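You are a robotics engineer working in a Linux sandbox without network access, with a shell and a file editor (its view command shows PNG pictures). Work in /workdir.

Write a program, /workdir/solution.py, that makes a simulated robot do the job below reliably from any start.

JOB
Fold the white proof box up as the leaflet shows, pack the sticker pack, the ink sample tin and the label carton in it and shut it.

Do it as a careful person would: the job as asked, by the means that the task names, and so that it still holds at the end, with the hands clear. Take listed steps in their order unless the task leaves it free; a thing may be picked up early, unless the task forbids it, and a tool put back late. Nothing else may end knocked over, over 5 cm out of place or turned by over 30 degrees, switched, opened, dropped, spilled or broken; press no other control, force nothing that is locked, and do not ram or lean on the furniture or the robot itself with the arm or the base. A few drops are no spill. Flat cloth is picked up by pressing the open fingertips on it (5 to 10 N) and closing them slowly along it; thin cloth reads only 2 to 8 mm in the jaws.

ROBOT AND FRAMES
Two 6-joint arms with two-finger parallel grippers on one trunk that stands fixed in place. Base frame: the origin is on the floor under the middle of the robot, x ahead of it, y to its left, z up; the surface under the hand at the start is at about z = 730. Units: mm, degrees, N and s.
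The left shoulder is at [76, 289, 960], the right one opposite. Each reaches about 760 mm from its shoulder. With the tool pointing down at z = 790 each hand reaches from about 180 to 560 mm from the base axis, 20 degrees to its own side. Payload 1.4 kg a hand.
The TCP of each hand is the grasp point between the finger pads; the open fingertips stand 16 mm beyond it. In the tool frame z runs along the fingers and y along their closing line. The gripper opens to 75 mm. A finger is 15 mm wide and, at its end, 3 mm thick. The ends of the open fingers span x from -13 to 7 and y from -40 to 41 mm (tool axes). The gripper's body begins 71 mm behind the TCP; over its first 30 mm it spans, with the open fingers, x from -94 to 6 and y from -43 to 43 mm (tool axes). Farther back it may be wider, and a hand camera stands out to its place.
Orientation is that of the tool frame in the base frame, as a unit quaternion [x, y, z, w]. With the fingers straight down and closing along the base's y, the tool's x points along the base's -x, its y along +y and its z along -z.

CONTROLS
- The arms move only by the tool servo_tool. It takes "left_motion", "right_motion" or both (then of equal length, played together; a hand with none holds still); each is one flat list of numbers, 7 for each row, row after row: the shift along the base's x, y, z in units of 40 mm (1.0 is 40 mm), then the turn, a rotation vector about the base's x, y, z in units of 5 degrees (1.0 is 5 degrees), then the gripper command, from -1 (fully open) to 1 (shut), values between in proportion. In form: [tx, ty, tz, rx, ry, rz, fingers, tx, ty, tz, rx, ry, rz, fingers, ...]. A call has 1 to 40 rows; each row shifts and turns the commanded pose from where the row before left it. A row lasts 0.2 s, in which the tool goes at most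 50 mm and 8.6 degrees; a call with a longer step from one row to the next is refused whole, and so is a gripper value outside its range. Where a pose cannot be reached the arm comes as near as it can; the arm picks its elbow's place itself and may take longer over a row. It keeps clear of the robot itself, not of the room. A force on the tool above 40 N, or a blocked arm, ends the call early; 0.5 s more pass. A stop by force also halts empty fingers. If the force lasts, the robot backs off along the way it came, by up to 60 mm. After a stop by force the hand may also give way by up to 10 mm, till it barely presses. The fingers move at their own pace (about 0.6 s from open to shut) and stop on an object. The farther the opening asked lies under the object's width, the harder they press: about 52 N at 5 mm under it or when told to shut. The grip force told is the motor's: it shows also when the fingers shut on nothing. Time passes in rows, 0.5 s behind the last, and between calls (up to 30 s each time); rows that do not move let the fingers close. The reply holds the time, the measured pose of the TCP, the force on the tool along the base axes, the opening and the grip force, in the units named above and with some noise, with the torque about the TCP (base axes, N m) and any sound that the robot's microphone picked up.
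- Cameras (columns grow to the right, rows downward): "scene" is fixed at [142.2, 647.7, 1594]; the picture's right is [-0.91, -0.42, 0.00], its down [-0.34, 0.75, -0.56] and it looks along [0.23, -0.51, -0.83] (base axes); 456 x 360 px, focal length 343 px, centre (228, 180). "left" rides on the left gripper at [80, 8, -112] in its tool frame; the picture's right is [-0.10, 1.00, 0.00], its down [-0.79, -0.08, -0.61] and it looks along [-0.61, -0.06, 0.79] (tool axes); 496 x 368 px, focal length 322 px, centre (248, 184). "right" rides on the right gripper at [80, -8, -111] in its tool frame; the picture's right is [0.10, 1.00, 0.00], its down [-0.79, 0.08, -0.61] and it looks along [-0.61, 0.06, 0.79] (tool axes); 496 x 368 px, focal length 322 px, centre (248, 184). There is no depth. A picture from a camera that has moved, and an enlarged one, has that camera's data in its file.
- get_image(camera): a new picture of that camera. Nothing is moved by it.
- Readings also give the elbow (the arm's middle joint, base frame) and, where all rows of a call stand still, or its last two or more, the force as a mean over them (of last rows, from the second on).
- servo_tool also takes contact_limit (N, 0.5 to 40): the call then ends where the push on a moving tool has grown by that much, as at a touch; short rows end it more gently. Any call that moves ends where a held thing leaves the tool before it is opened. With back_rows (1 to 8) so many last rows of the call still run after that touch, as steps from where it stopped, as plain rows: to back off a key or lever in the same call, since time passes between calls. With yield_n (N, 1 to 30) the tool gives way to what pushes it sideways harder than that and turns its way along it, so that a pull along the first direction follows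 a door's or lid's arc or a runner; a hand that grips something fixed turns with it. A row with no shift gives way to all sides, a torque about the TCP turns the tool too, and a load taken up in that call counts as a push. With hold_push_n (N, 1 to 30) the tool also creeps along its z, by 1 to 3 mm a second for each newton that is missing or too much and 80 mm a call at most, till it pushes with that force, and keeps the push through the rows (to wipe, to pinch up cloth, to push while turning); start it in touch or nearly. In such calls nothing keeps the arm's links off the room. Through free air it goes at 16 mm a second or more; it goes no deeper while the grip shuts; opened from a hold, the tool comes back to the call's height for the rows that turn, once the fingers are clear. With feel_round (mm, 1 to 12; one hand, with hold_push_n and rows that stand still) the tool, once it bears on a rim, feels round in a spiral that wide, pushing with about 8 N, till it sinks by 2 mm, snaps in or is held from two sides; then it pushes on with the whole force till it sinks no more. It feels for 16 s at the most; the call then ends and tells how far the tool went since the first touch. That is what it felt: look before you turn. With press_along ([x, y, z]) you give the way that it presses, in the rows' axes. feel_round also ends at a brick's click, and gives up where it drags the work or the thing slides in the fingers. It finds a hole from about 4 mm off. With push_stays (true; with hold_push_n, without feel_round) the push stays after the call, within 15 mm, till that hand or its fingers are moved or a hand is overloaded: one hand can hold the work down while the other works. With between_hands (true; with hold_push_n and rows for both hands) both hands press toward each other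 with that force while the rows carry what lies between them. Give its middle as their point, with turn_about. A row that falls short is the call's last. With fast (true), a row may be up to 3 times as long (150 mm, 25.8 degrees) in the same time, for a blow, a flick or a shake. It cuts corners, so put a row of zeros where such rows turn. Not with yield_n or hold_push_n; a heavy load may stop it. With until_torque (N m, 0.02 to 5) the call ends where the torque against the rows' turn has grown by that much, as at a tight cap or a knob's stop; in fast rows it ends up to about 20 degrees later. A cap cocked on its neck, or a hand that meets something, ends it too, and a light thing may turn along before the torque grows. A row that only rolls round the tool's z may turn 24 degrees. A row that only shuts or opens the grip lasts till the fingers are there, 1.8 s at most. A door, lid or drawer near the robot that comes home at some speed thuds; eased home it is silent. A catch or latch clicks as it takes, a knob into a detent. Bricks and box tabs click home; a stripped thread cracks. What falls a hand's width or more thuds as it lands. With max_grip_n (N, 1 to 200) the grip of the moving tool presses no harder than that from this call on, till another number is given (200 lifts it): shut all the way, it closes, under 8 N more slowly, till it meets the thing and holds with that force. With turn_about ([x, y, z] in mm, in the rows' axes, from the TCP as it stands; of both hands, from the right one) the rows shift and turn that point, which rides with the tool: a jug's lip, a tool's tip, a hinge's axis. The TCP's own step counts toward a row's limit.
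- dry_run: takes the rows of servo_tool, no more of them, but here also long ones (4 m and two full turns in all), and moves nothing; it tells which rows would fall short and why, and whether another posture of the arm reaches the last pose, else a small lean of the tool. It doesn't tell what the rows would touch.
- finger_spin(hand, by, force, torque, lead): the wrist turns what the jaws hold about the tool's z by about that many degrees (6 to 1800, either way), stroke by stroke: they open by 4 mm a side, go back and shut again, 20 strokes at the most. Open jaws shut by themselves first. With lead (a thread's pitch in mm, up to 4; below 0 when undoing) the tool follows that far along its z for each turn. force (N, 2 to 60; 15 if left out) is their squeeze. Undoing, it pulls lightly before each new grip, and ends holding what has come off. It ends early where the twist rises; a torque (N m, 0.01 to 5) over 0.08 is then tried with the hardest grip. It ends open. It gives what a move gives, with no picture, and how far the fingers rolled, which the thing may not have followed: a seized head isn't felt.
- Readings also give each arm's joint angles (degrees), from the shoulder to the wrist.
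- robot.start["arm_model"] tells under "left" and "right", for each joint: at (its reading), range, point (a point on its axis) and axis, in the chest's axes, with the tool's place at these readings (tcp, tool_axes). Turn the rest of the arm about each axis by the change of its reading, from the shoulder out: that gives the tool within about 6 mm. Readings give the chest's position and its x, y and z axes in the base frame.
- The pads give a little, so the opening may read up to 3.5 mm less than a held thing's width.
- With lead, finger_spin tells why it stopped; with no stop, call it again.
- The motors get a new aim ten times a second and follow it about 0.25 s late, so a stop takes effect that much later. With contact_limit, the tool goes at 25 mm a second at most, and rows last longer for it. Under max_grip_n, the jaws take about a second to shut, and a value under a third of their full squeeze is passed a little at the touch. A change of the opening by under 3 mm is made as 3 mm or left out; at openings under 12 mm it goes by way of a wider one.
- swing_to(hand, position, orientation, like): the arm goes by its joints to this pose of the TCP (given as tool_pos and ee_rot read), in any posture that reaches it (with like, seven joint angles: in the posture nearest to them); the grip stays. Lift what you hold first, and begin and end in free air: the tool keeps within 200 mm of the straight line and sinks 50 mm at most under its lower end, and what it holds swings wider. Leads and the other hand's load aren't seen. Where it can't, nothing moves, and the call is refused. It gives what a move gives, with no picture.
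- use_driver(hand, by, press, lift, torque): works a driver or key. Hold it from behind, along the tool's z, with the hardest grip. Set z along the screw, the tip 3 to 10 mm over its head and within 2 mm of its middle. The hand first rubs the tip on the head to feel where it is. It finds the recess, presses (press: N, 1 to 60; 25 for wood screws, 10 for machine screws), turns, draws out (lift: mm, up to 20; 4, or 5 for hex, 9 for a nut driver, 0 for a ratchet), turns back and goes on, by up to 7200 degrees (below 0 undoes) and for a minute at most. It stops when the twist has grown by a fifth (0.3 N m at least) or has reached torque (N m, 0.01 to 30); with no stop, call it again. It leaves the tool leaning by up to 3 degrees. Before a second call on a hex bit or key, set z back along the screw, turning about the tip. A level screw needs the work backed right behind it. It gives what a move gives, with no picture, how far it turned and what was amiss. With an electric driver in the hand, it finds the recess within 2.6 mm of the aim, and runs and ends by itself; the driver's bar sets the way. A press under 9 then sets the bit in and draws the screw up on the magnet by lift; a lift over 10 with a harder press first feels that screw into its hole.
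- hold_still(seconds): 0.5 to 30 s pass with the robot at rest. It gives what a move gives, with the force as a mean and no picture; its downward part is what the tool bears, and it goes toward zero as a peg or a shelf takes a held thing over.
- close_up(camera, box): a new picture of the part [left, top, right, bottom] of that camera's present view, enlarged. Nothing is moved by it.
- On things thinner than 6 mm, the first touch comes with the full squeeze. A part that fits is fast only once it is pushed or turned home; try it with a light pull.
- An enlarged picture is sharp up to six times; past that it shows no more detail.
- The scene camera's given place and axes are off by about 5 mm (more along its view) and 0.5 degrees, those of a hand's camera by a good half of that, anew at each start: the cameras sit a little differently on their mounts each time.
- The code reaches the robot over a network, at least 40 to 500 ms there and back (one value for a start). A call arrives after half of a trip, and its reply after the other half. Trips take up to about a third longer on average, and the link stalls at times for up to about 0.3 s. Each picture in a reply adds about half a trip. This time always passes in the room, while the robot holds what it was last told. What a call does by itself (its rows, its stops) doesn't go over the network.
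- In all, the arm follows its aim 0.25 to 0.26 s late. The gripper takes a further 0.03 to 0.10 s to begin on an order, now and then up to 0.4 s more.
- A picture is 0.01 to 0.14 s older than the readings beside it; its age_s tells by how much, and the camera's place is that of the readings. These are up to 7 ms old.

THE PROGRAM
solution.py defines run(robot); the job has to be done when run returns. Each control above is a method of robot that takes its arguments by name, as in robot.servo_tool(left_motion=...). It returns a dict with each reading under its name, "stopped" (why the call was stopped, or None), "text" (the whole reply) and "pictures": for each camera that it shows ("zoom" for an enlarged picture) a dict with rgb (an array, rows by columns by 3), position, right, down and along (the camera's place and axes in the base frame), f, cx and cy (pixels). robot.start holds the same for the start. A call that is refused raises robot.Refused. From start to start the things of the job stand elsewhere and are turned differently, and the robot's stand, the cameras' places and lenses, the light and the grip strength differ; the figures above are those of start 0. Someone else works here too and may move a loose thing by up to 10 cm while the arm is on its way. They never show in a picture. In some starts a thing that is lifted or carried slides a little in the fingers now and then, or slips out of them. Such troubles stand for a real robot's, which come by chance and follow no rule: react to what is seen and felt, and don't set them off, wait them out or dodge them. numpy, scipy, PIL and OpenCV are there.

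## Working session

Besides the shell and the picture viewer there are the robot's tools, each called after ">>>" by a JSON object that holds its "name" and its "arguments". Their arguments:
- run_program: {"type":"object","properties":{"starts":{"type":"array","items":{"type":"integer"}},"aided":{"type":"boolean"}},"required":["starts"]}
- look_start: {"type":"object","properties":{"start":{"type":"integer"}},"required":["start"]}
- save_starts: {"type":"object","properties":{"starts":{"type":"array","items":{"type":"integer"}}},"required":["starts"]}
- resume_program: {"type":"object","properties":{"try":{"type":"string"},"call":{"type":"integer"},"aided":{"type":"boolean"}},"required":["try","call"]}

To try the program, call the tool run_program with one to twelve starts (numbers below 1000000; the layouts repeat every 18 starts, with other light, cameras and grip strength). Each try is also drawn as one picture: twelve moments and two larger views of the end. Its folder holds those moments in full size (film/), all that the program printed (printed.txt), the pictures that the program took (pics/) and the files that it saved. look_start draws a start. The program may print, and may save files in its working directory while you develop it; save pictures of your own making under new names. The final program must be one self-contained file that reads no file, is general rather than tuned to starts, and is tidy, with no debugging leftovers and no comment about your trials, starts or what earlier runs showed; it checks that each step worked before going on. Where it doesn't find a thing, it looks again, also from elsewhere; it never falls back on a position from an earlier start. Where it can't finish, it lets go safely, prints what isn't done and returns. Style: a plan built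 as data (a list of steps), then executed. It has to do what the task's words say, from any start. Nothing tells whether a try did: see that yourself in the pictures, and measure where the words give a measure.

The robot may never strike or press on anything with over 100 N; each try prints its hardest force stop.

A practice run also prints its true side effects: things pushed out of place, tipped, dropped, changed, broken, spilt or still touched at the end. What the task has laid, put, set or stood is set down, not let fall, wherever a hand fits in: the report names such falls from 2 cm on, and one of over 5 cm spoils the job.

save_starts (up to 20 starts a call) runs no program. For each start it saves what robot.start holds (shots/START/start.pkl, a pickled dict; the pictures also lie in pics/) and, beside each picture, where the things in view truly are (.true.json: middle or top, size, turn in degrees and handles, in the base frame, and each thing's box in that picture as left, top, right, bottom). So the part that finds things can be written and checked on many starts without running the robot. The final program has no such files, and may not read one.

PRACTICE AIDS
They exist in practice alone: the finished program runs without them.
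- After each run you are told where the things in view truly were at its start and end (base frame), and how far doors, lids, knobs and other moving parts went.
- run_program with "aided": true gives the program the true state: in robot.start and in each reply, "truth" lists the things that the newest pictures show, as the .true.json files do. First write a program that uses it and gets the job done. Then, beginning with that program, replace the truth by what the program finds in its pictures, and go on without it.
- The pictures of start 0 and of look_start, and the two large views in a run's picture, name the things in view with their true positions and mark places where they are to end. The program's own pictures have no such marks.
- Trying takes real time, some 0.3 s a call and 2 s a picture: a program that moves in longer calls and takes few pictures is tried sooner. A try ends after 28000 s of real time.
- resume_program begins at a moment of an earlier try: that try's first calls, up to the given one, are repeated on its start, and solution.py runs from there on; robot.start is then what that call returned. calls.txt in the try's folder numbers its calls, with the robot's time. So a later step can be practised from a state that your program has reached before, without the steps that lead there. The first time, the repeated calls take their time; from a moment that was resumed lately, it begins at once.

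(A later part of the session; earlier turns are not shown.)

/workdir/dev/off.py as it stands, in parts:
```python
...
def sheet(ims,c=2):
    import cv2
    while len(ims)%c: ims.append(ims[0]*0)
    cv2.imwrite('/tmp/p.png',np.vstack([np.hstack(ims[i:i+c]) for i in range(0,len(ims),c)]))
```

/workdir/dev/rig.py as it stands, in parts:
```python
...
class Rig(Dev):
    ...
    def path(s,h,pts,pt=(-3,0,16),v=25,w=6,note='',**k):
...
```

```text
truly, parts that move: white proof box front wall turns from 90 (shut) to 0 (open) degrees: -0 at the start, -1.4 to 100 on the way, 89.5 at the end; white proof box wall top turns from 90 (shut) to 0 (open) degrees: -0 at the start, -0.2 to 85.9 on the way, 84.6 at the end; white proof box inner wall turns from 90 (shut) to 0 (open) degrees: -0 at the start, -0 to 125 on the way, 94.6 at the end; white proof box left front ear turns from 90 (shut) to 0 (open) degrees: -0 at the start, -7.1 to 152 on the way, 89.6 at the end; white proof box right front ear turns from 90 (shut) to 0 (open) degrees: -0 at the start, -16.2 to 151.8 on the way, 89.6 at the end; white proof box left side turns from 90 (shut) to 0 (open) degrees: 0 at the start, 0 to 137.6 on the way, 89.6 at the end; white proof box right side turns from 90 (shut) to 0 (open) degrees: 0 at the start, 0 to 143.3 on the way, 89.6 at the end; white proof box back wall turns from 90 (shut) to 0 (open) degrees: -0 at the start, -1.2 to 90.6 on the way, 87.9 at the end
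Done: find the blank and map the table
Done: stand the right side up
Done: stand the left side up
Done: turn the four ears in
Done: roll the front wall over the ears and lock it
Done: fold the left wing of the lid
Done: fold the right wing of the lid
Done: fold the flap of the lid
Done: raise the back wall and the lid
Done: pack the three items
Done: shut the lid and tuck its flap in

start 128: the program ran to its end; ended at 2482 s after 1345 calls; force stops 1, the hardest at 43 N; side effects: none; picture: runs/109_start128/film.png
truly, at the start (base frame, mm): white proof box middle [322.0, 91.0, 731.0], turned -19.0 degrees; sticker pack middle [495.0, -217.0, 749.0], turned 105.0 degrees; white proof box inside top [323.0, 93.0, 733.0], turned -19.0 degrees; ink sample tin middle [408.0, -229.0, 753.0], turned 102.0 degrees; label carton middle [322.0, -256.0, 752.0], turned 98.0 degrees; proofs board middle [404.0, -235.0, 737.0], turned 102.0 degrees; white proof box front wall middle [285.0, -14.0, 731.0], turned to -0.0 degrees (shut 90.0, open 0.0); white proof box wall top middle [276.0, -41.0, 731.0], turned to -0.0 degrees (shut 90.0, open 0.0); white proof box left side middle [212.0, 130.0, 731.0], turned to 0.0 degrees (shut 90.0, open 0.0); white proof box left front ear middle [175.0, 24.0, 731.0], turned to -0.0 degrees (shut 90.0, open 0.0); white proof box inner wall middle [266.0, -67.0, 731.0], turned to -0.0 degrees (shut 90.0, open 0.0); white proof box right side middle [432.0, 52.0, 731.0], turned to 0.0 degrees (shut 90.0, open 0.0); white proof box right front ear middle [395.0, -54.0, 731.0], turned to -0.0 degrees (shut 90.0, open 0.0); white proof box back wall middle [360.0, 197.0, 731.0], turned to -0.0 degrees (shut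 90.0, open 0.0); white proof box left back ear middle [250.0, 235.0, 731.0], turned to 0.0 degrees (shut 90.0, open 0.0); white proof box right back ear middle [469.0, 157.0, 731.0], turned to 0.0 degrees (shut 90.0, open 0.0)
truly, at the end (base frame, mm): white proof box middle [415.0, 80.0, 731.0], turned -2.0 degrees; sticker pack middle [386.0, 114.0, 743.0], turned -1.0 degrees; white proof box inside top [415.0, 82.0, 733.0], turned -2.0 degrees; ink sample tin middle [461.0, 108.0, 747.0], turned 148.0 degrees; proofs board middle [404.0, -235.0, 737.0], turned 102.0 degrees; white proof box left back ear middle [354.0, 164.0, 757.0], turned to 91.7 degrees (shut 90.0, open 0.0); white proof box back wall middle [418.0, 167.0, 757.0], turned to 88.5 degrees (shut 90.0, open 0.0); white proof box wall top middle [413.0, -4.0, 781.0], turned to 91.4 degrees (shut 90.0, open 0.0); white proof box left front ear middle [351.0, -2.0, 757.0], turned to 89.6 degrees (shut 90.0, open 0.0); white proof box front wall middle [413.0, -7.0, 757.0], turned to 89.4 degrees (shut 90.0, open 0.0); white proof box inner wall middle [413.0, 0.0, 757.0], turned to 87.8 degrees (shut 90.0, open 0.0); white proof box right back ear middle [481.0, 161.0, 757.0], turned to 90.5 degrees (shut 90.0, open 0.0); white proof box left lid wing middle [328.0, 86.0, 759.0], turned to 88.1 degrees (shut 90.0, open 0.0); white proof box left side middle [324.0, 83.0, 757.0], turned to 89.6 degrees (shut 90.0, open 0.0); white proof box lid middle [416.0, 86.0, 778.0], turned to 93.8 degrees (shut 90.0, open 0.0)
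truly, parts that move: white proof box front wall turns from 90 (shut) to 0 (open) degrees: -0 at the start, -2.4 to 102.7 on the way, 89.4 at the end; white proof box wall top turns from 90 (shut) to 0 (open) degrees: -0 at the start, -0.3 to 92.9 on the way, 91.4 at the end; white proof box left side turns from 90 (shut) to 0 (open) degrees: 0 at the start, 0 to 135.7 on the way, 89.6 at the end; white proof box left front ear turns from 90 (shut) to 0 (open) degrees: -0 at the start, -2.6 to 151.2 on the way, 89.6 at the end; white proof box inner wall turns from 90 (shut) to 0 (open) degrees: -0 at the start, -0 to 123.5 on the way, 87.8 at the end; white proof box right side turns from 90 (shut) to 0 (open) degrees: 0 at the start, 0 to 141.2 on the way, 89.6 at the end; white proof box right front ear turns from 90 (shut) to 0 (open) degrees: -0 at the start, -10.5 to 151.2 on the way, 89.6 at the end; white proof box back wall turns from 90 (shut) to 0 (open) degrees: -0 at the start, -1.1 to 90.7 on the way, 88.5 at the end
Done: find the blank and map the table
Done: stand the right side up
Once more, since the left hand does not reach
Done: stand the left side up
Done: turn the four ears in
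Done: roll the front wall over the ears and lock it
Done: fold the left wing of the lid
Done: fold the right wing of the lid
Done: fold the flap of the lid
Done: raise the back wall and the lid
Done: pack the three items
Done: shut the lid and tuck its flap in

start 129: the program ran to its end; ended at 2760 s after 1469 calls; force stops 1, the hardest at 40 N; side effects: none; picture: runs/109_start129/film.png
truly, at the start (base frame, mm): white proof box middle [504.0, 132.0, 731.0], turned -34.0 degrees; sticker pack middle [485.0, -334.0, 749.0], turned -37.0 degrees; white proof box inside top [505.0, 133.0, 733.0], turned -34.0 degrees; ink sample tin middle [546.0, -270.0, 753.0], turned -40.0 degrees; label carton middle [597.0, -196.0, 752.0], turned -44.0 degrees; white proof box left front ear middle [345.0, 103.0, 731.0], turned to -0.0 degrees (shut 90.0, open 0.0); white proof box inner wall middle [411.0, -8.0, 731.0], turned to 0.0 degrees (shut 90.0, open 0.0); white proof box wall top middle [426.0, 15.0, 731.0], turned to -0.0 degrees (shut 90.0, open 0.0); white proof box front wall middle [442.0, 38.0, 731.0], turned to -0.0 degrees (shut 90.0, open 0.0); white proof box left side middle [407.0, 196.0, 731.0], turned to 0.0 degrees (shut 90.0, open 0.0); proofs board middle [545.0, -263.0, 737.0], turned -40.0 degrees; white proof box right front ear middle [539.0, -27.0, 731.0], turned to -0.0 degrees (shut 90.0, open 0.0); white proof box left back ear middle [469.0, 289.0, 731.0], turned to 0.0 degrees (shut 90.0, open 0.0); white proof box right side middle [601.0, 67.0, 731.0], turned to 0.0 degrees (shut 90.0, open 0.0); white proof box back wall middle [566.0, 225.0, 731.0], turned to -0.0 degrees (shut 90.0, open 0.0)
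truly, at the end (base frame, mm): white proof box middle [446.0, -60.0, 731.0], turned -3.0 degrees; sticker pack middle [420.0, -18.0, 743.0], turned -5.0 degrees; white proof box inside top [447.0, -58.0, 733.0], turned -3.0 degrees; ink sample tin middle [499.0, -28.0, 747.0], turned -57.0 degrees; label carton middle [458.0, -84.0, 746.0], turned -5.0 degrees; white proof box wall top middle [442.0, -143.0, 781.0], turned to 93.6 degrees (shut 90.0, open 0.0); white proof box front wall middle [441.0, -147.0, 757.0], turned to 89.5 degrees (shut 90.0, open 0.0); white proof box inner wall middle [442.0, -140.0, 756.0], turned to 85.6 degrees (shut 90.0, open 0.0); proofs board middle [547.0, -266.0, 737.0], turned -41.0 degrees; white proof box left side middle [355.0, -55.0, 757.0], turned to 89.8 degrees (shut 90.0, open 0.0); white proof box lid flap middle [457.0, 116.0, 932.0], turned to 62.6 degrees (shut 90.0, open 0.0); white proof box right side middle [538.0, -65.0, 757.0], turned to 89.8 degrees (shut 90.0, open 0.0); white proof box left lid wing middle [364.0, 84.0, 853.0], turned to 79.4 degrees (shut 90.0, open 0.0); white proof box left back ear middle [388.0, 25.0, 757.0], turned to 93.7 degrees (shut 90.0, open 0.0); white proof box lid middle [455.0, 95.0, 842.0], turned to 19.6 degrees (shut 90.0, open 0.0); white proof box back wall middle [452.0, 44.0, 750.0], turned to 45.8 degrees (shut 90.0, open 0.0)
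truly, parts that move: white proof box left front ear turns from 90 (shut) to 0 (open) degrees: -0 at the start, -10.6 to 151.1 on the way, 89.6 at the end; white proof box inner wall turns from 90 (shut) to 0 (open) degrees: 0 at the start, 0 to 124.3 on the way, 85.6 at the end; white proof box wall top turns from 90 (shut) to 0 (open) degrees: -0 at the start, -0.4 to 93.9 on the way, 93.6 at the end; white proof box front wall turns from 90 (shut) to 0 (open) degrees: -0 at the start, -2.9 to 91.9 on the way, 89.5 at the end; white proof box left side turns from 90 (shut) to 0 (open) degrees: 0 at the start, 0 to 139.7 on the way, 89.8 at the end; white proof box right front ear turns from 90 (shut) to 0 (open) degrees: -0 at the start, -25.2 to 144.1 on the way, 89.6 at the end; white proof box left back ear turns from 90 (shut) to 0 (open) degrees: 0 at the start, -10.6 to 156.8 on the way, 93.7 at the end; white proof box right side turns from 90 (shut) to 0 (open) degrees: 0 at the start, 0 to 146.8 on the way, 89.8 at the end
Done: find the blank and map the table
Done: stand the right side up
Done: stand the left side up
Done: turn the four ears in
Done: roll the front wall over the ears and lock it
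Done: fold the left wing of the lid
Done: fold the right wing of the lid
Done: fold the flap of the lid
Done: raise the back wall and the lid
Done: pack the three items
Once more, since the lid does not stay shut
Once more, since the lid does not stay shut
Once more, since the lid does not stay shut
Stopped, since the lid does not stay shut. Not done: shut the lid and tuck its flap in

start 130: the program ran to its end; ended at 2277 s after 1179 calls; force stops 1, the hardest at 40 N; side effects: none; picture: runs/109_start130/film.png
truly, at the start (base frame, mm): white proof box middle [451.0, 147.0, 731.0], turned -10.0 degrees; sticker pack middle [724.0, -247.0, 749.0], turned 71.0 degrees; white proof box inside top [451.0, 149.0, 733.0], turned -10.0 degrees; ink sample tin middle [645.0, -210.0, 753.0], turned 68.0 degrees; label carton middle [558.0, -185.0, 752.0], turned 64.0 degrees; white proof box left side middle [336.0, 167.0, 731.0], turned to 0.0 degrees (shut 90.0, open 0.0); white proof box left back ear middle [355.0, 277.0, 731.0], turned to 0.0 degrees (shut 90.0, open 0.0); white proof box left front ear middle [317.0, 56.0, 731.0], turned to -0.0 degrees (shut 90.0, open 0.0); white proof box back wall middle [470.0, 257.0, 731.0], turned to -0.0 degrees (shut 90.0, open 0.0); white proof box front wall middle [432.0, 37.0, 731.0], turned to -0.0 degrees (shut 90.0, open 0.0); white proof box wall top middle [427.0, 9.0, 731.0], turned to -0.0 degrees (shut 90.0, open 0.0); white proof box inner wall middle [422.0, -19.0, 731.0], turned to -0.0 degrees (shut 90.0, open 0.0); white proof box right side middle [566.0, 127.0, 731.0], turned to 0.0 degrees (shut 90.0, open 0.0); white proof box left lid wing middle [384.0, 384.0,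 731.0], turned to 0.0 degrees (shut 90.0, open 0.0); white proof box lid middle [489.0, 362.0, 731.0], turned to 0.0 degrees (shut 90.0, open 0.0); white proof box right back ear middle [585.0, 236.0, 731.0], turned to 0.0 degrees (shut 90.0, open 0.0)
truly, at the end (base frame, mm): white proof box middle [403.0, 82.0, 731.0], turned -1.0 degrees; sticker pack middle [371.0, 114.0, 743.0], turned 178.0 degrees; white proof box inside top [403.0, 83.0, 733.0], turned -1.0 degrees; ink sample tin middle [455.0, 108.0, 747.0], turned 70.0 degrees; label carton middle [418.0, 52.0, 746.0], turned 0.0 degrees; white proof box left back ear middle [341.0, 166.0, 757.0], turned to 91.2 degrees (shut 90.0, open 0.0); white proof box back wall middle [405.0, 169.0, 757.0], turned to 87.7 degrees (shut 90.0, open 0.0); white proof box wall top middle [402.0, -2.0, 782.0], turned to 81.7 degrees (shut 90.0, open 0.0); white proof box left front ear middle [339.0, 0.0, 757.0], turned to 89.6 degrees (shut 90.0, open 0.0); white proof box right back ear middle [469.0, 163.0, 757.0], turned to 91.1 degrees (shut 90.0, open 0.0); white proof box front wall middle [401.0, -5.0, 757.0], turned to 89.5 degrees (shut 90.0, open 0.0); white proof box inner wall middle [402.0, 2.0, 758.0], turned to 97.4 degrees (shut 90.0, open 0.0); white proof box lid flap middle [402.0, 6.0, 760.0], turned to 87.2 degrees (shut 90.0, open 0.0); proofs board middle [638.0, -213.0, 737.0], turned 68.0 degrees; white proof box left lid wing middle [316.0, 87.0, 762.0], turned to 88.9 degrees (shut 90.0, open 0.0); white proof box left side middle [312.0, 84.0, 757.0], turned to 89.5 degrees (shut 90.0, open 0.0)
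truly, parts that move: white proof box left side turns from 90 (shut) to 0 (open) degrees: 0 at the start, 0 to 143 on the way, 89.5 at the end; white proof box left back ear turns from 90 (shut) to 0 (open) degrees: 0 at the start, -19.1 to 157.6 on the way, 91.2 at the end; white proof box left front ear turns from 90 (shut) to 0 (open) degrees: -0 at the start, -19.1 to 151.6 on the way, 89.6 at the end; white proof box back wall turns from 90 (shut) to 0 (open) degrees: -0 at the start, -1 to 90.6 on the way, 87.7 at the end; white proof box front wall turns from 90 (shut) to 0 (open) degrees: -0 at the start, -1.2 to 92.6 on the way, 89.5 at the end; white proof box wall top turns from 90 (shut) to 0 (open) degrees: -0 at the start, -0.4 to 82 on the way, 81.7 at the end; white proof box inner wall turns from 90 (shut) to 0 (open) degrees: -0 at the start, -0 to 126.9 on the way, 97.4 at the end; white proof box right side turns from 90 (shut) to 0 (open) degrees: 0 at the start, 0 to 142.8 on the way, 89.5 at the end
Done: find the blank and map the table
Done: stand the right side up
Done: stand the left side up
Done: turn the four ears in
Done: roll the front wall over the ears and lock it
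Done: fold the left wing of the lid
Done: fold the right wing of the lid
Done: fold the flap of the lid
Done: raise the back wall and the lid
Done: pack the three items
Done: shut the lid and tuck its flap in

start 131: the program ran to its end; ended at 2130 s after 1049 calls; force stops 1, the hardest at 40 N; side effects: none; picture: runs/109_start131/film.png
truly, at the start (base frame, mm): white proof box middle [410.0, 108.0, 731.0], turned -23.0 degrees; sticker pack middle [542.0, -231.0, 749.0], turned 101.0 degrees; white proof box inside top [411.0, 110.0, 733.0], turned -23.0 degrees; ink sample tin middle [454.0, -239.0, 753.0], turned 98.0 degrees; label carton middle [366.0, -262.0, 752.0], turned 94.0 degrees; white proof box left front ear middle [259.0, 51.0, 731.0], turned to -0.0 degrees (shut 90.0, open 0.0); white proof box left side middle [303.0, 154.0, 731.0], turned to 0.0 degrees (shut 90.0, open 0.0); white proof box front wall middle [366.0, 6.0, 731.0], turned to -0.0 degrees (shut 90.0, open 0.0); white proof box wall top middle [355.0, -21.0, 731.0], turned to -0.0 degrees (shut 90.0, open 0.0); white proof box inner wall middle [344.0, -46.0, 731.0], turned to -0.0 degrees (shut 90.0, open 0.0); white proof box left back ear middle [347.0, 256.0, 731.0], turned to 0.0 degrees (shut 90.0, open 0.0); white proof box back wall middle [454.0, 211.0, 731.0], turned to -0.0 degrees (shut 90.0, open 0.0); white proof box right front ear middle [473.0, -41.0, 731.0], turned to -0.0 degrees (shut 90.0, open 0.0); white proof box right side middle [517.0, 62.0, 731.0], turned to 0.0 degrees (shut 90.0, open 0.0); white proof box right back ear middle [561.0, 164.0, 731.0], turned to 0.0 degrees (shut 90.0, open 0.0); white proof box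 left lid wing middle [400.0, 354.0, 731.0], turned to 0.0 degrees (shut 90.0, open 0.0)
truly, at the end (base frame, mm): white proof box middle [405.0, 104.0, 731.0], turned 15.0 degrees; sticker pack middle [368.0, 129.0, 743.0], turned 15.0 degrees; white proof box inside top [405.0, 105.0, 733.0], turned 15.0 degrees; ink sample tin middle [441.0, 145.0, 747.0], turned 71.0 degrees; proofs board middle [450.0, -245.0, 737.0], turned 98.0 degrees; white proof box back wall middle [383.0, 188.0, 757.0], turned to 87.8 degrees (shut 90.0, open 0.0); white proof box left back ear middle [323.0, 167.0, 756.0], turned to 92.8 degrees (shut 90.0, open 0.0); white proof box right back ear middle [446.0, 199.0, 757.0], turned to 92.2 degrees (shut 90.0, open 0.0); white proof box left front ear middle [366.0, 7.0, 756.0], turned to 89.6 degrees (shut 90.0, open 0.0); white proof box wall top middle [427.0, 23.0, 782.0], turned to 88.5 degrees (shut 90.0, open 0.0); white proof box lid middle [404.0, 110.0, 782.0], turned to 91.7 degrees (shut 90.0, open 0.0); white proof box front wall middle [427.0, 20.0, 757.0], turned to 89.4 degrees (shut 90.0, open 0.0); white proof box inner wall middle [426.0, 27.0, 757.0], turned to 90.7 degrees (shut 90.0, open 0.0); white proof box left side middle [317.0, 80.0, 757.0], turned to 90.3 degrees (shut 90.0, open 0.0); white proof box right lid wing middle [488.0, 129.0, 763.0], turned to 91.4 degrees (shut 90.0, open 0.0); white proof box right side middle [494.0, 127.0, 757.0], turned to 89.6 degrees (shut 90.0, open 0.0)
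truly, parts that move: white proof box left front ear turns from 90 (shut) to 0 (open) degrees: -0 at the start, -22.1 to 151.3 on the way, 89.6 at the end; white proof box left side turns from 90 (shut) to 0 (open) degrees: 0 at the start, 0 to 140.4 on the way, 90.3 at the end; white proof box front wall turns from 90 (shut) to 0 (open) degrees: -0 at the start, -3.6 to 90.7 on the way, 89.4 at the end; white proof box wall top turns from 90 (shut) to 0 (open) degrees: -0 at the start, -0.2 to 89.5 on the way, 88.5 at the end; white proof box inner wall turns from 90 (shut) to 0 (open) degrees: -0 at the start, -0 to 125.1 on the way, 90.7 at the end; white proof box left back ear turns from 90 (shut) to 0 (open) degrees: 0 at the start, -12.1 to 157.6 on the way, 92.8 at the end; white proof box back wall turns from 90 (shut) to 0 (open) degrees: -0 at the start, -2.2 to 90.8 on the way, 87.8 at the end; white proof box right front ear turns from 90 (shut) to 0 (open) degrees: -0 at the start, -27.2 to 150.9 on the way, 89.6 at the end
Done: find the blank and map the table
Done: stand the right side up
Done: stand the left side up
Done: turn the four ears in
Done: roll the front wall over the ears and lock it
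Done: fold the left wing of the lid
Done: fold the right wing of the lid
Done: fold the flap of the lid
Done: raise the back wall and the lid
Done: pack the three items
Done: shut the lid and tuck its flap in
```

View /workdir/runs/109_start129/film.png

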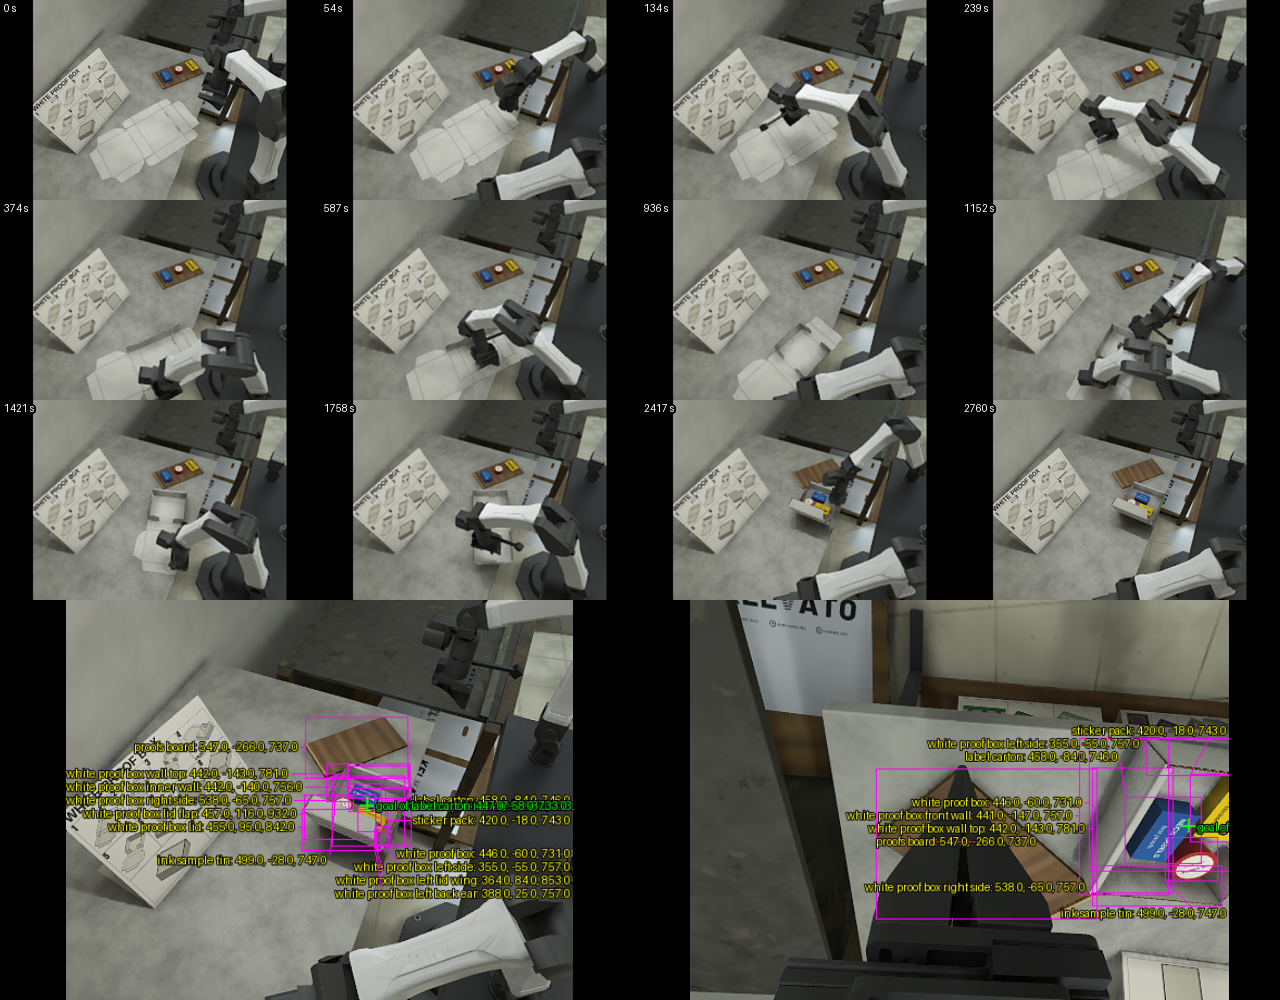

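```bash
cd /workdir; cp solution.py dev/old/solution_109.py; cat src/8_lid.py; ls runs/109_start129 runs/109_start129/pics | tail -30; tail -5 runs/109_start129/calls.txt | cut -c1-300
```

```text
# ---------------------------------------------------------------- the lid

LID = ['lid', 'lid flap', 'left lid wing', 'right lid wing']
LIFTED, SWUNG, RAISED = {'back wall': 16, 'lid': 2}, {'back wall': 90, 'lid': 32}, {'back wall': 44, 'lid': 13}
ASTRIDE = 44    # the opening with which one finger lies on the lid and the other behind the back wall


def on_lid(wall, lid, a, off=0):
    """How far back and how high a spot of the lid's outside is, a given way from its crease."""
    spot = 86.5 + MID * 1j + 49.9 * cis(wall) + (a - (MID + off) * 1j) * cis(wall + lid * (a > 0))
    return spot.real, spot.imag


def on_flap(lid, flap, depth, off=-2):
    """The same for a spot of the flap's outside, with the back wall upright."""
    spot = complex(*on_lid(90, lid, 163.1, -MID)) + (depth - (MID + off) * 1j) * cis(90 + lid + flap)
    return spot.real, spot.imag


class Closer(Folder):
    """Raising the lid and shutting it."""

    def midline(self, yaw, lean, v, z, point=tip()):
        """The fingertips at a place over the box's middle line, the hand leaning toward the back."""
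        return self.box.frame() * placed(turn(X, -lean) @ turn(Z, yaw) @ fingers(), vec(0, v, z), point)

    @action
    def hold_floor(self, arm):
        """Presses the box's floor down with the shut fingertips, leaning away from the lid."""
        def pose(yaw, lean, z):
            return self.midline(yaw, lean, -24, z)

        def clear_of_lid(how):
            return gap(spheres(arm, arm.solve(pose(*how, 2))[0])[LIMB], self.box.bent(SWUNG).raised()) > 3 - 5 * len(self.shunned)
        how = yield Reach(arm, filter(clear_of_lid, product((90, 270), (-28, -24))), lambda *how: [pose(*how, 70), pose(*how, 2)],
                          lambda yaw, lean: 2 * lean, press=22)
        self.travel(arm, pose(*how, 20), 0, tolerance=3)
        self.move(arm, *touch(pose(*how, 2)), Way(pose(*how, 2), push=[(tip(), -22 * Z)]))

    @action
    def lift_lid(self, arm):
        """Lifts the lid by its flap, pulling it straight so that the back wall's crease gives, till it stays high enough for a finger to get under it."""
        wall, lid, flap = (self.box.angle[name] for name in ('back wall', 'lid', 'lid flap'))

        def folded(top, part):
            return self.box.bent({'back wall': wall + part * (top - wall), 'lid': lid + part * max(0, 8 - lid), 'lid flap': flap + 4 * (part > .1)})

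        def pose(flip, lean, top, part, up=0):
            R = np.array([np.cross(flip * Z, -Y), flip * Z, -Y]).T @ turn(Y, lean)
            return folded(top, part).panel('lid flap') * placed(R, vec(0, 309.5 + up, MID))
        how = yield Reach(arm, product((1, -1), (0, -15, 15), (38, 46)), lambda *how: [pose(*how, 0, 40), *(pose(*how, part) for part in (0, .5, 1))],
                          lambda flip, lean, top: .3 * abs(lean) - top)
        self.travel(arm, pose(*how, 0, 40), 30, tolerance=2)
        self.move(arm, Way(pose(*how, 0), speed=15), Way(None, 0, rows=5), max_grip_n=20)
        self.move(arm, *[Way(pose(*how, part), push=[(tip(), 6 * min(1, 3 * part) * folded(how[2], part).panel('lid').R[:, 1])], rows=1) for part in np.linspace(0, 1, 16)])
        self.wait(8)
        self.move(arm, *[Way(pose(*how, part), rows=1) for part in np.linspace(1, .5, 6)], Way(None, 36, rows=4), Way(pose(*how, .45, 45)))

    def behind(self, lean, z):
        """Where the fingertips come down behind the lid."""
        return self.midline(90, lean, on_lid(self.box.angle['back wall'], self.box.angle['lid'], 163)[0] + 26, z)

    @action
    def swing_lid(self, arm):
        """Pushes the lid up from under its far end: first the back wall rises, and once that stands the lid's crease gives."""
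        wall, lid = self.box.angle['back wall'], self.box.angle['lid']
        v, z = on_lid(wall, lid, 144, 16)
        path = [(v, max(z, 14)), *(on_lid(*angles, 144) for angles in (*np.linspace((wall + 6, lid), (86, max(lid, 18)), 8), (90, 25), SWUNG.values()))]
        lean, = yield Reach(arm, product((35, 40, 45)), lambda lean: [self.behind(35, path[0][1]), *(self.midline(90, lean, *p) for p in path[::2])],
                            lambda lean: .2 * abs(lean - 40), LID)
        self.travel(arm, self.behind(35, path[0][1]), 0, tolerance=3)
        self.move(arm, *[Way(self.midline(90, lean, *p), speed=20) for p in path])
        self.wait(12)
        back = [on_lid(*angles, 144) for angles in ((84, 24), (64, 18), (44, 12), (30, 7))]
        self.move(arm, *[Way(self.midline(90, lean, *p), speed=20) for p in back], Way(self.midline(90, 35, back[-1][0] + 30, back[-1][1])))

    @action
    def hold_front(self, arm):
        """A fingertip on the front wall's top keeps the box from sliding."""
        path = [(-80, 90), (-80, 53), (-125, 95), (-64, 85)]
        self.front = yield Reach(arm, product((90, 270), (-55, -50)), lambda *how: [self.midline(*how, *p) for p in path], lambda yaw, lean: .2 * lean)
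        for v in (-77, -73):
            T = self.midline(*self.front, v, 55)
            self.travel(arm, T.shifted(9 * Z), 0, tolerance=1.5)
            self.move(arm, Way(T, speed=8), *touch(T), Way(T, push=[(tip(), -12 * Z)]))
            if arm.miss(T) < 20:
                return
            self.let_go(arm)
        raise Trouble('the finger slips off the front wall')

    @action
    def lower_lid(self, arm):
        """One finger stands the back wall up and brings the lid most of the way down; the other ends as a stop behind the wall."""
        wall, lid, back = self.box.angle['back wall'], self.box.angle['lid'], self.box.frame().R[:, 1]

        def pose(lean, wall, lid, off=-4.5):
            return self.midline(90, min(lean, 190 - wall - lid), *on_lid(wall, lid, 42, off), tip(-1, ASTRIDE))
        path = [*np.linspace((wall, lid), (90, max(lid, 44)), 4), (90, 54), (90, 61), (90, 66)]
        lean, = yield Reach(arm, product((40, 45, 50)), lambda lean: [self.behind(lean, 45), *(pose(lean, *p) for p in path[::2]), pose(lean, 90, 90)],
                            lambda lean: .2 * abs(lean - 45), LID)
        self.travel(arm, self.behind(lean, 45), 0, tolerance=4)
        self.move(arm, Way(pose(lean, wall, lid, 30), ASTRIDE), Way(pose(lean, wall, lid, 6)))
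        for wall, lid in path[1:]:
            force = lid / 20 * (cos(wall + lid) * Z - sin(wall + lid) * back)
            self.track(arm, pose(lean, wall, lid), tolerance=2, push=[(tip(-1, ASTRIDE), force)])
        self.wait(8)
        self.box = self.box.bent({'back wall': 90, 'lid': 67})

    def feel_lid(self, arm):
        """Notes the box's place from where the fingers astride the lid's crease are, and tells the lid's angle."""
        B = self.box.frame()
        front, rear = B.inv()(arm.true()([tip(side, arm.opening) for side in (-1, 1)]))[:, 1:] @ (1, 1j)
        self.box = self.box.moved((*B((0, rear.real - 86.5, 0))[:2], self.box.pose[2]))
        return np.angle(-1j * (front - rear.real - 51.4j), True) - 4

    def sight_lid(self, arm, angle):
        """Notes the half-shut lid's angle, near a given one, from a picture from the side."""
        picture = self.peer(arm, self.box.frame()((0, -50, 70)), 400, 15, -20)
        fit = max((Fit(self.box.bent({'lid': angle + by}), [picture], (5, 3, 2), [6 if name in LID[:2] else 2 for name in HINGES], reaches=(7, 5, 4, 3, 2, 2))
                   for by in (-6, -3, 0, 3, 6)), key=Fit.share)
        self.box = self.box.bent({'lid': fit.box.angle['back wall'] + fit.box.angle['lid'] - 91 if fit.share() > .62 else angle})

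    def follow_lid(self, arm, angle, down, forward):
        """The way on which the hand that is astride the lid's crease takes the lid to another angle, with its fingers' forces."""
        T, B = arm.true(arm.goal), self.box.frame()
        swing = about(T(tip(1, ASTRIDE)), B.R[:, 0], angle - self.box.angle['lid'])
        self.box = self.box.bent({'lid': angle})
        return Way(swing * T, push=[(tip(-1, ASTRIDE), -down * Z), (tip(1, ASTRIDE), -forward * B.R[:, 1])], rows=5)

    def lead_flap(self, arm, holder, depth):
        """A fingertip bends the flap back, so far from its crease, and goes down with it to the front wall's top."""
        at, lid, flap = partial(self.midline, *self.front), self.box.angle['lid'], min(self.box.angle['lid flap'], 62)
        v, z = on_flap(lid, flap - 8, depth, 3)
        self.travel(arm, at(v - 16, z + 8), 0, tolerance=2)
        self.track(arm, at(v, z), tolerance=1.5)
        path = [(lid, 3, 2, on_flap(lid, flap + 10, depth), 1), (lid + 1, 2.5, 3.5, on_flap(lid + 1, 90, depth), 3),
                (lid + 2, 3, 4, on_flap(lid + 2, 103, depth - 3), 4), *((a, 4.5, 4.5, on_flap(a, 106, depth - 7), 5) for a in np.linspace(lid + 6, 80, 3))]
        for angle, down, forward, spot, push in path:
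            T = at(spot[0], max(spot[1], 56))
            self.play((holder, [self.follow_lid(holder, angle, down, forward)]), (arm, [Way(T, push=[(tip(), push * self.box.frame().R[:, 1])], rows=5)]))
            self.settle(arm, T, 3, tries=2)
            self.settle(holder, holder.true(holder.goal), 2.5, tries=2, gain=.6)
        arm.extra[:] = holder.extra[:] = 0

    def tuck_flap(self, arm, holder):
        """Brings the flap in behind the front wall while the other hand is astride the lid's crease."""
        at = partial(self.midline, *self.front)
        holder.extra[:], holder.goal = 0, holder.q
        self.move(holder, self.follow_lid(holder, self.box.angle['lid'], 3.3, 1.5))
        self.move(arm, Way(at(-80, 54), rows=3), Way(at(-84, 58)), Way(at(-135, 62)))
        for depth in (31, 26, 21):
            felt = self.feel_lid(holder)
            self.sight_lid(arm, felt)
            bias = self.box.angle['lid'] - felt
            self.lead_flap(arm, holder, depth)
            inside = self.feel_lid(holder) + bias > 76
            self.play((holder, [self.follow_lid(holder, *((86, 5, 1) if inside else (65, 3, 1.5)))]), (arm, [Way(at(-86, 62), rows=5), Way(at(-125, 72))]))
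            if inside:
                self.feel_lid(holder)
                self.box = self.box.bent({'lid': 90, 'lid flap': 86})
                return
        raise Trouble('the flap does not go in')

    @action
    def press_lid(self, arm):
        how = yield Reach(arm, product((0, 90, 180, 270), (-10, -20, -30, -40)), lambda *how: [self.midline(*how, -55, z) for z in (110, 53)],
                          lambda yaw, lean: .2 * abs(lean), LID)
        T = self.midline(*how, -55, 53)
        self.travel(arm, T.shifted(40 * Z), 0, tolerance=3)
        self.move(arm, Way(T, speed=8), Way(T, push=[(tip(), -4 * Z)]))
        self.wait(8)
        self.let_go(arm)
873_left.json
873_left.png
887_left.json
887_left.png
891_left.json
891_left.png
909_left.json
909_left.png
913_left.json
913_left.png
922_left.json
922_left.png
942_right.json
942_right.png
946_right.json
946_right.png
962_right.json
962_right.png
966_right.json
966_right.png
970_right.json
970_right.png
974_right.json
974_right.png
979_right.json
979_right.png
994_right.json
994_right.png
998_right.json
998_right.png
1465 2746.4 s dry_run
1466 2749.7 s servo_tool
1467 2750.8 s hold_still
1468 2750.9 s get_image
1469 2760.0 s servo_tool
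```

```bash
cd /workdir; cat > dev/cs.py <<'EOF'
"""contact sheet: cs.py RUN FROM TO"""
import sys,glob,os,cv2,numpy as np
run,a,b=sys.argv[1],int(sys.argv[2]),int(sys.argv[3])
fs=sorted((int(os.path.basename(f).split('_')[0]),f) for f in glob.glob(f'/workdir/runs/{run}/pics/*.png'))
fs=[(n,f) for n,f in fs if a<=n<=b]; print([n for n,f in fs])
s=float(sys.argv[4]) if len(sys.argv)>4 else .64; w,h=int(496*s),int(368*s); cols=int(1600//w)
ims=[]
for n,f in fs:
    im=cv2.resize(cv2.imread(f),(w,h),interpolation=cv2.INTER_AREA); cv2.putText(im,os.path.basename(f)[:-4],(4,14),0,.5,(0,255,255),1); ims.append(im)
while len(ims)%cols: ims.append(np.zeros_like(ims[0]))
cv2.imwrite('/tmp/p.png',np.vstack([np.hstack(ims[i:i+cols]) for i in range(0,len(ims),cols)]))
EOF
python3 dev/cs.py 109_start129 1130 1470; awk '$1>1130{printf "%s:%s ", $1, substr($4,1,2)}' runs/109_start129/calls.txt | head -c 1500
```

```text
[1132, 1179, 1183, 1188, 1192, 1203, 1207, 1211, 1243, 1297, 1301, 1305, 1310, 1314, 1325, 1329, 1333, 1376, 1417, 1421, 1426, 1430, 1441, 1445, 1449]
1131:se 1132:dr 1133:se 1134:ho 1135:ge 1136:dr 1137:se 1138:ho 1139:ge 1140:dr 1141:se 1142:ho 1143:ge 1144:dr 1145:se 1146:se 1147:dr 1148:se 1149:se 1150:se 1151:se 1152:se 1153:se 1154:se 1155:se 1156:se 1157:se 1158:se 1159:se 1160:se 1161:se 1162:se 1163:se 1164:se 1165:se 1166:se 1167:se 1168:se 1169:ho 1170:se 1171:se 1172:dr 1173:se 1174:ho 1175:ge 1176:se 1177:se 1178:se 1179:se 1180:se 1181:se 1182:se 1183:se 1184:se 1185:se 1186:se 1187:se 1188:se 1189:se 1190:se 1191:se 1192:se 1193:se 1194:se 1195:se 1196:se 1197:se 1198:se 1199:se 1200:se 1201:se 1202:se 1203:se 1204:se 1205:se 1206:se 1207:se 1208:se 1209:dr 1210:se 1211:sw 1212:se 1213:se 1214:se 1215:se 1216:se 1217:ho 1218:se 1219:se 1220:se 1221:se 1222:se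 1223:se 1224:ho 1225:dr 1226:se 1227:ho 1228:ge 1229:dr 1230:se 1231:ho 1232:ge 1233:dr 1234:se 1235:ho 1236:ge 1237:se 1238:dr 1239:se 1240:ho 1241:ge 1242:dr 1243:se 1244:ho 1245:ge 1246:dr 1247:se 1248:se 1249:se 1250:se 1251:se 1252:dr 1253:se 1254:ho 1255:ge 1256:dr 1257:se 1258:ho 1259:ge 1260:dr 1261:se 1262:ho 1263:ge 1264:dr 1265:se 1266:se 1267:se 1268:se 1269:se 1270:dr 1271:se 1272:se 1273:se 1274:se 1275:se 1276:se 1277:se 1278:se 1279:se 1280:se 1281:se 1282:se 1283:se 1284:se 1285:se 1286:se 1287:se 1288:se 1289:se 1290:se 1291:se 1292:se 1293:se 1294:se 1295:se 1296:se 1297:se 1298:se 1299:se 1300:ho 1301:se 1302:se 1303:dr 1304:se 1305:ho 1306:ge 1307:se 1308:se 1309:se 1310:se 1311:se 1312:se 1313:se 1314:se 1315:se 1316:se 1317:se 1318
```

View /tmp/p.png

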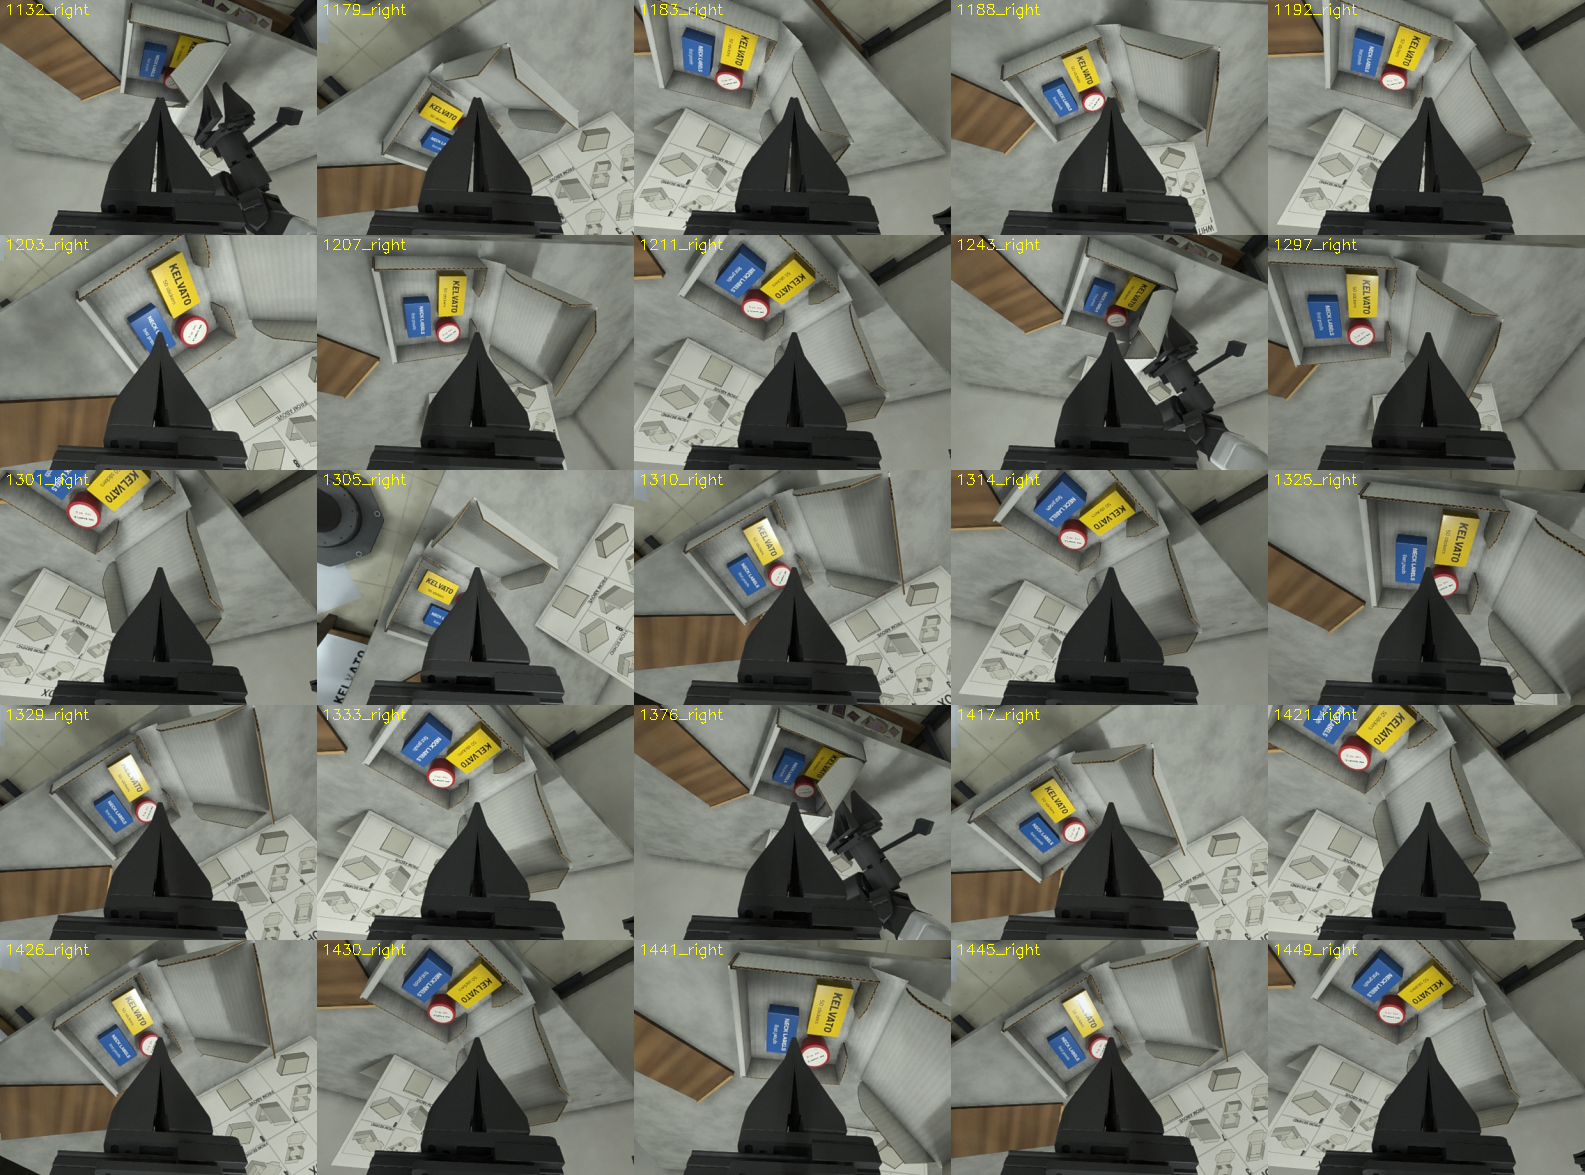

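```bash
cd /workdir; ls runs/109_start130/pics | grep png | sort -n | tail -5 | tr '\n' ' '; ls runs/109_start129/pics | grep png | sort -n | tail -32 | head -8| tr '\n' ' '; python3 - <<'EOF'
import cv2,numpy as np,glob,os
g=sorted(glob.glob('/workdir/runs/109_start130/pics/*.png'),key=lambda f:int(os.path.basename(f).split('_')[0]))
fs=[f'/workdir/runs/109_start129/pics/{n}_right.png' for n in (1132,1243,1376)]+[g[-3]]
ims=[cv2.resize(cv2.imread(f)[0:270,130:496],None,fx=2.1,fy=2.1,interpolation=cv2.INTER_CUBIC) for f in fs]
cv2.imwrite('/tmp/p.png',np.vstack([np.hstack(ims[:2]),np.hstack(ims[2:])]))
EOF
cat runs/109_start129/pics/1132_right.json | tr -d ' \n' | head -c 600
```

```text
1183_right.png 1187_right.png 1212_right.png 1243_right.png 1247_right.png 1057_right.png 1061_right.png 1065_right.png 1100_right.png 1132_right.png 1179_right.png 1183_right.png 1188_right.png {"position":[193.3,-149.4,1078.4],"right":[-0.3266,0.9442,-0.0428],"down":[0.5225,0.2182,0.8243],"along":[0.7876,0.2468,-0.5646],"f":321.9,"cx":248.0,"cy":184.0,"age_s":0.133}
```

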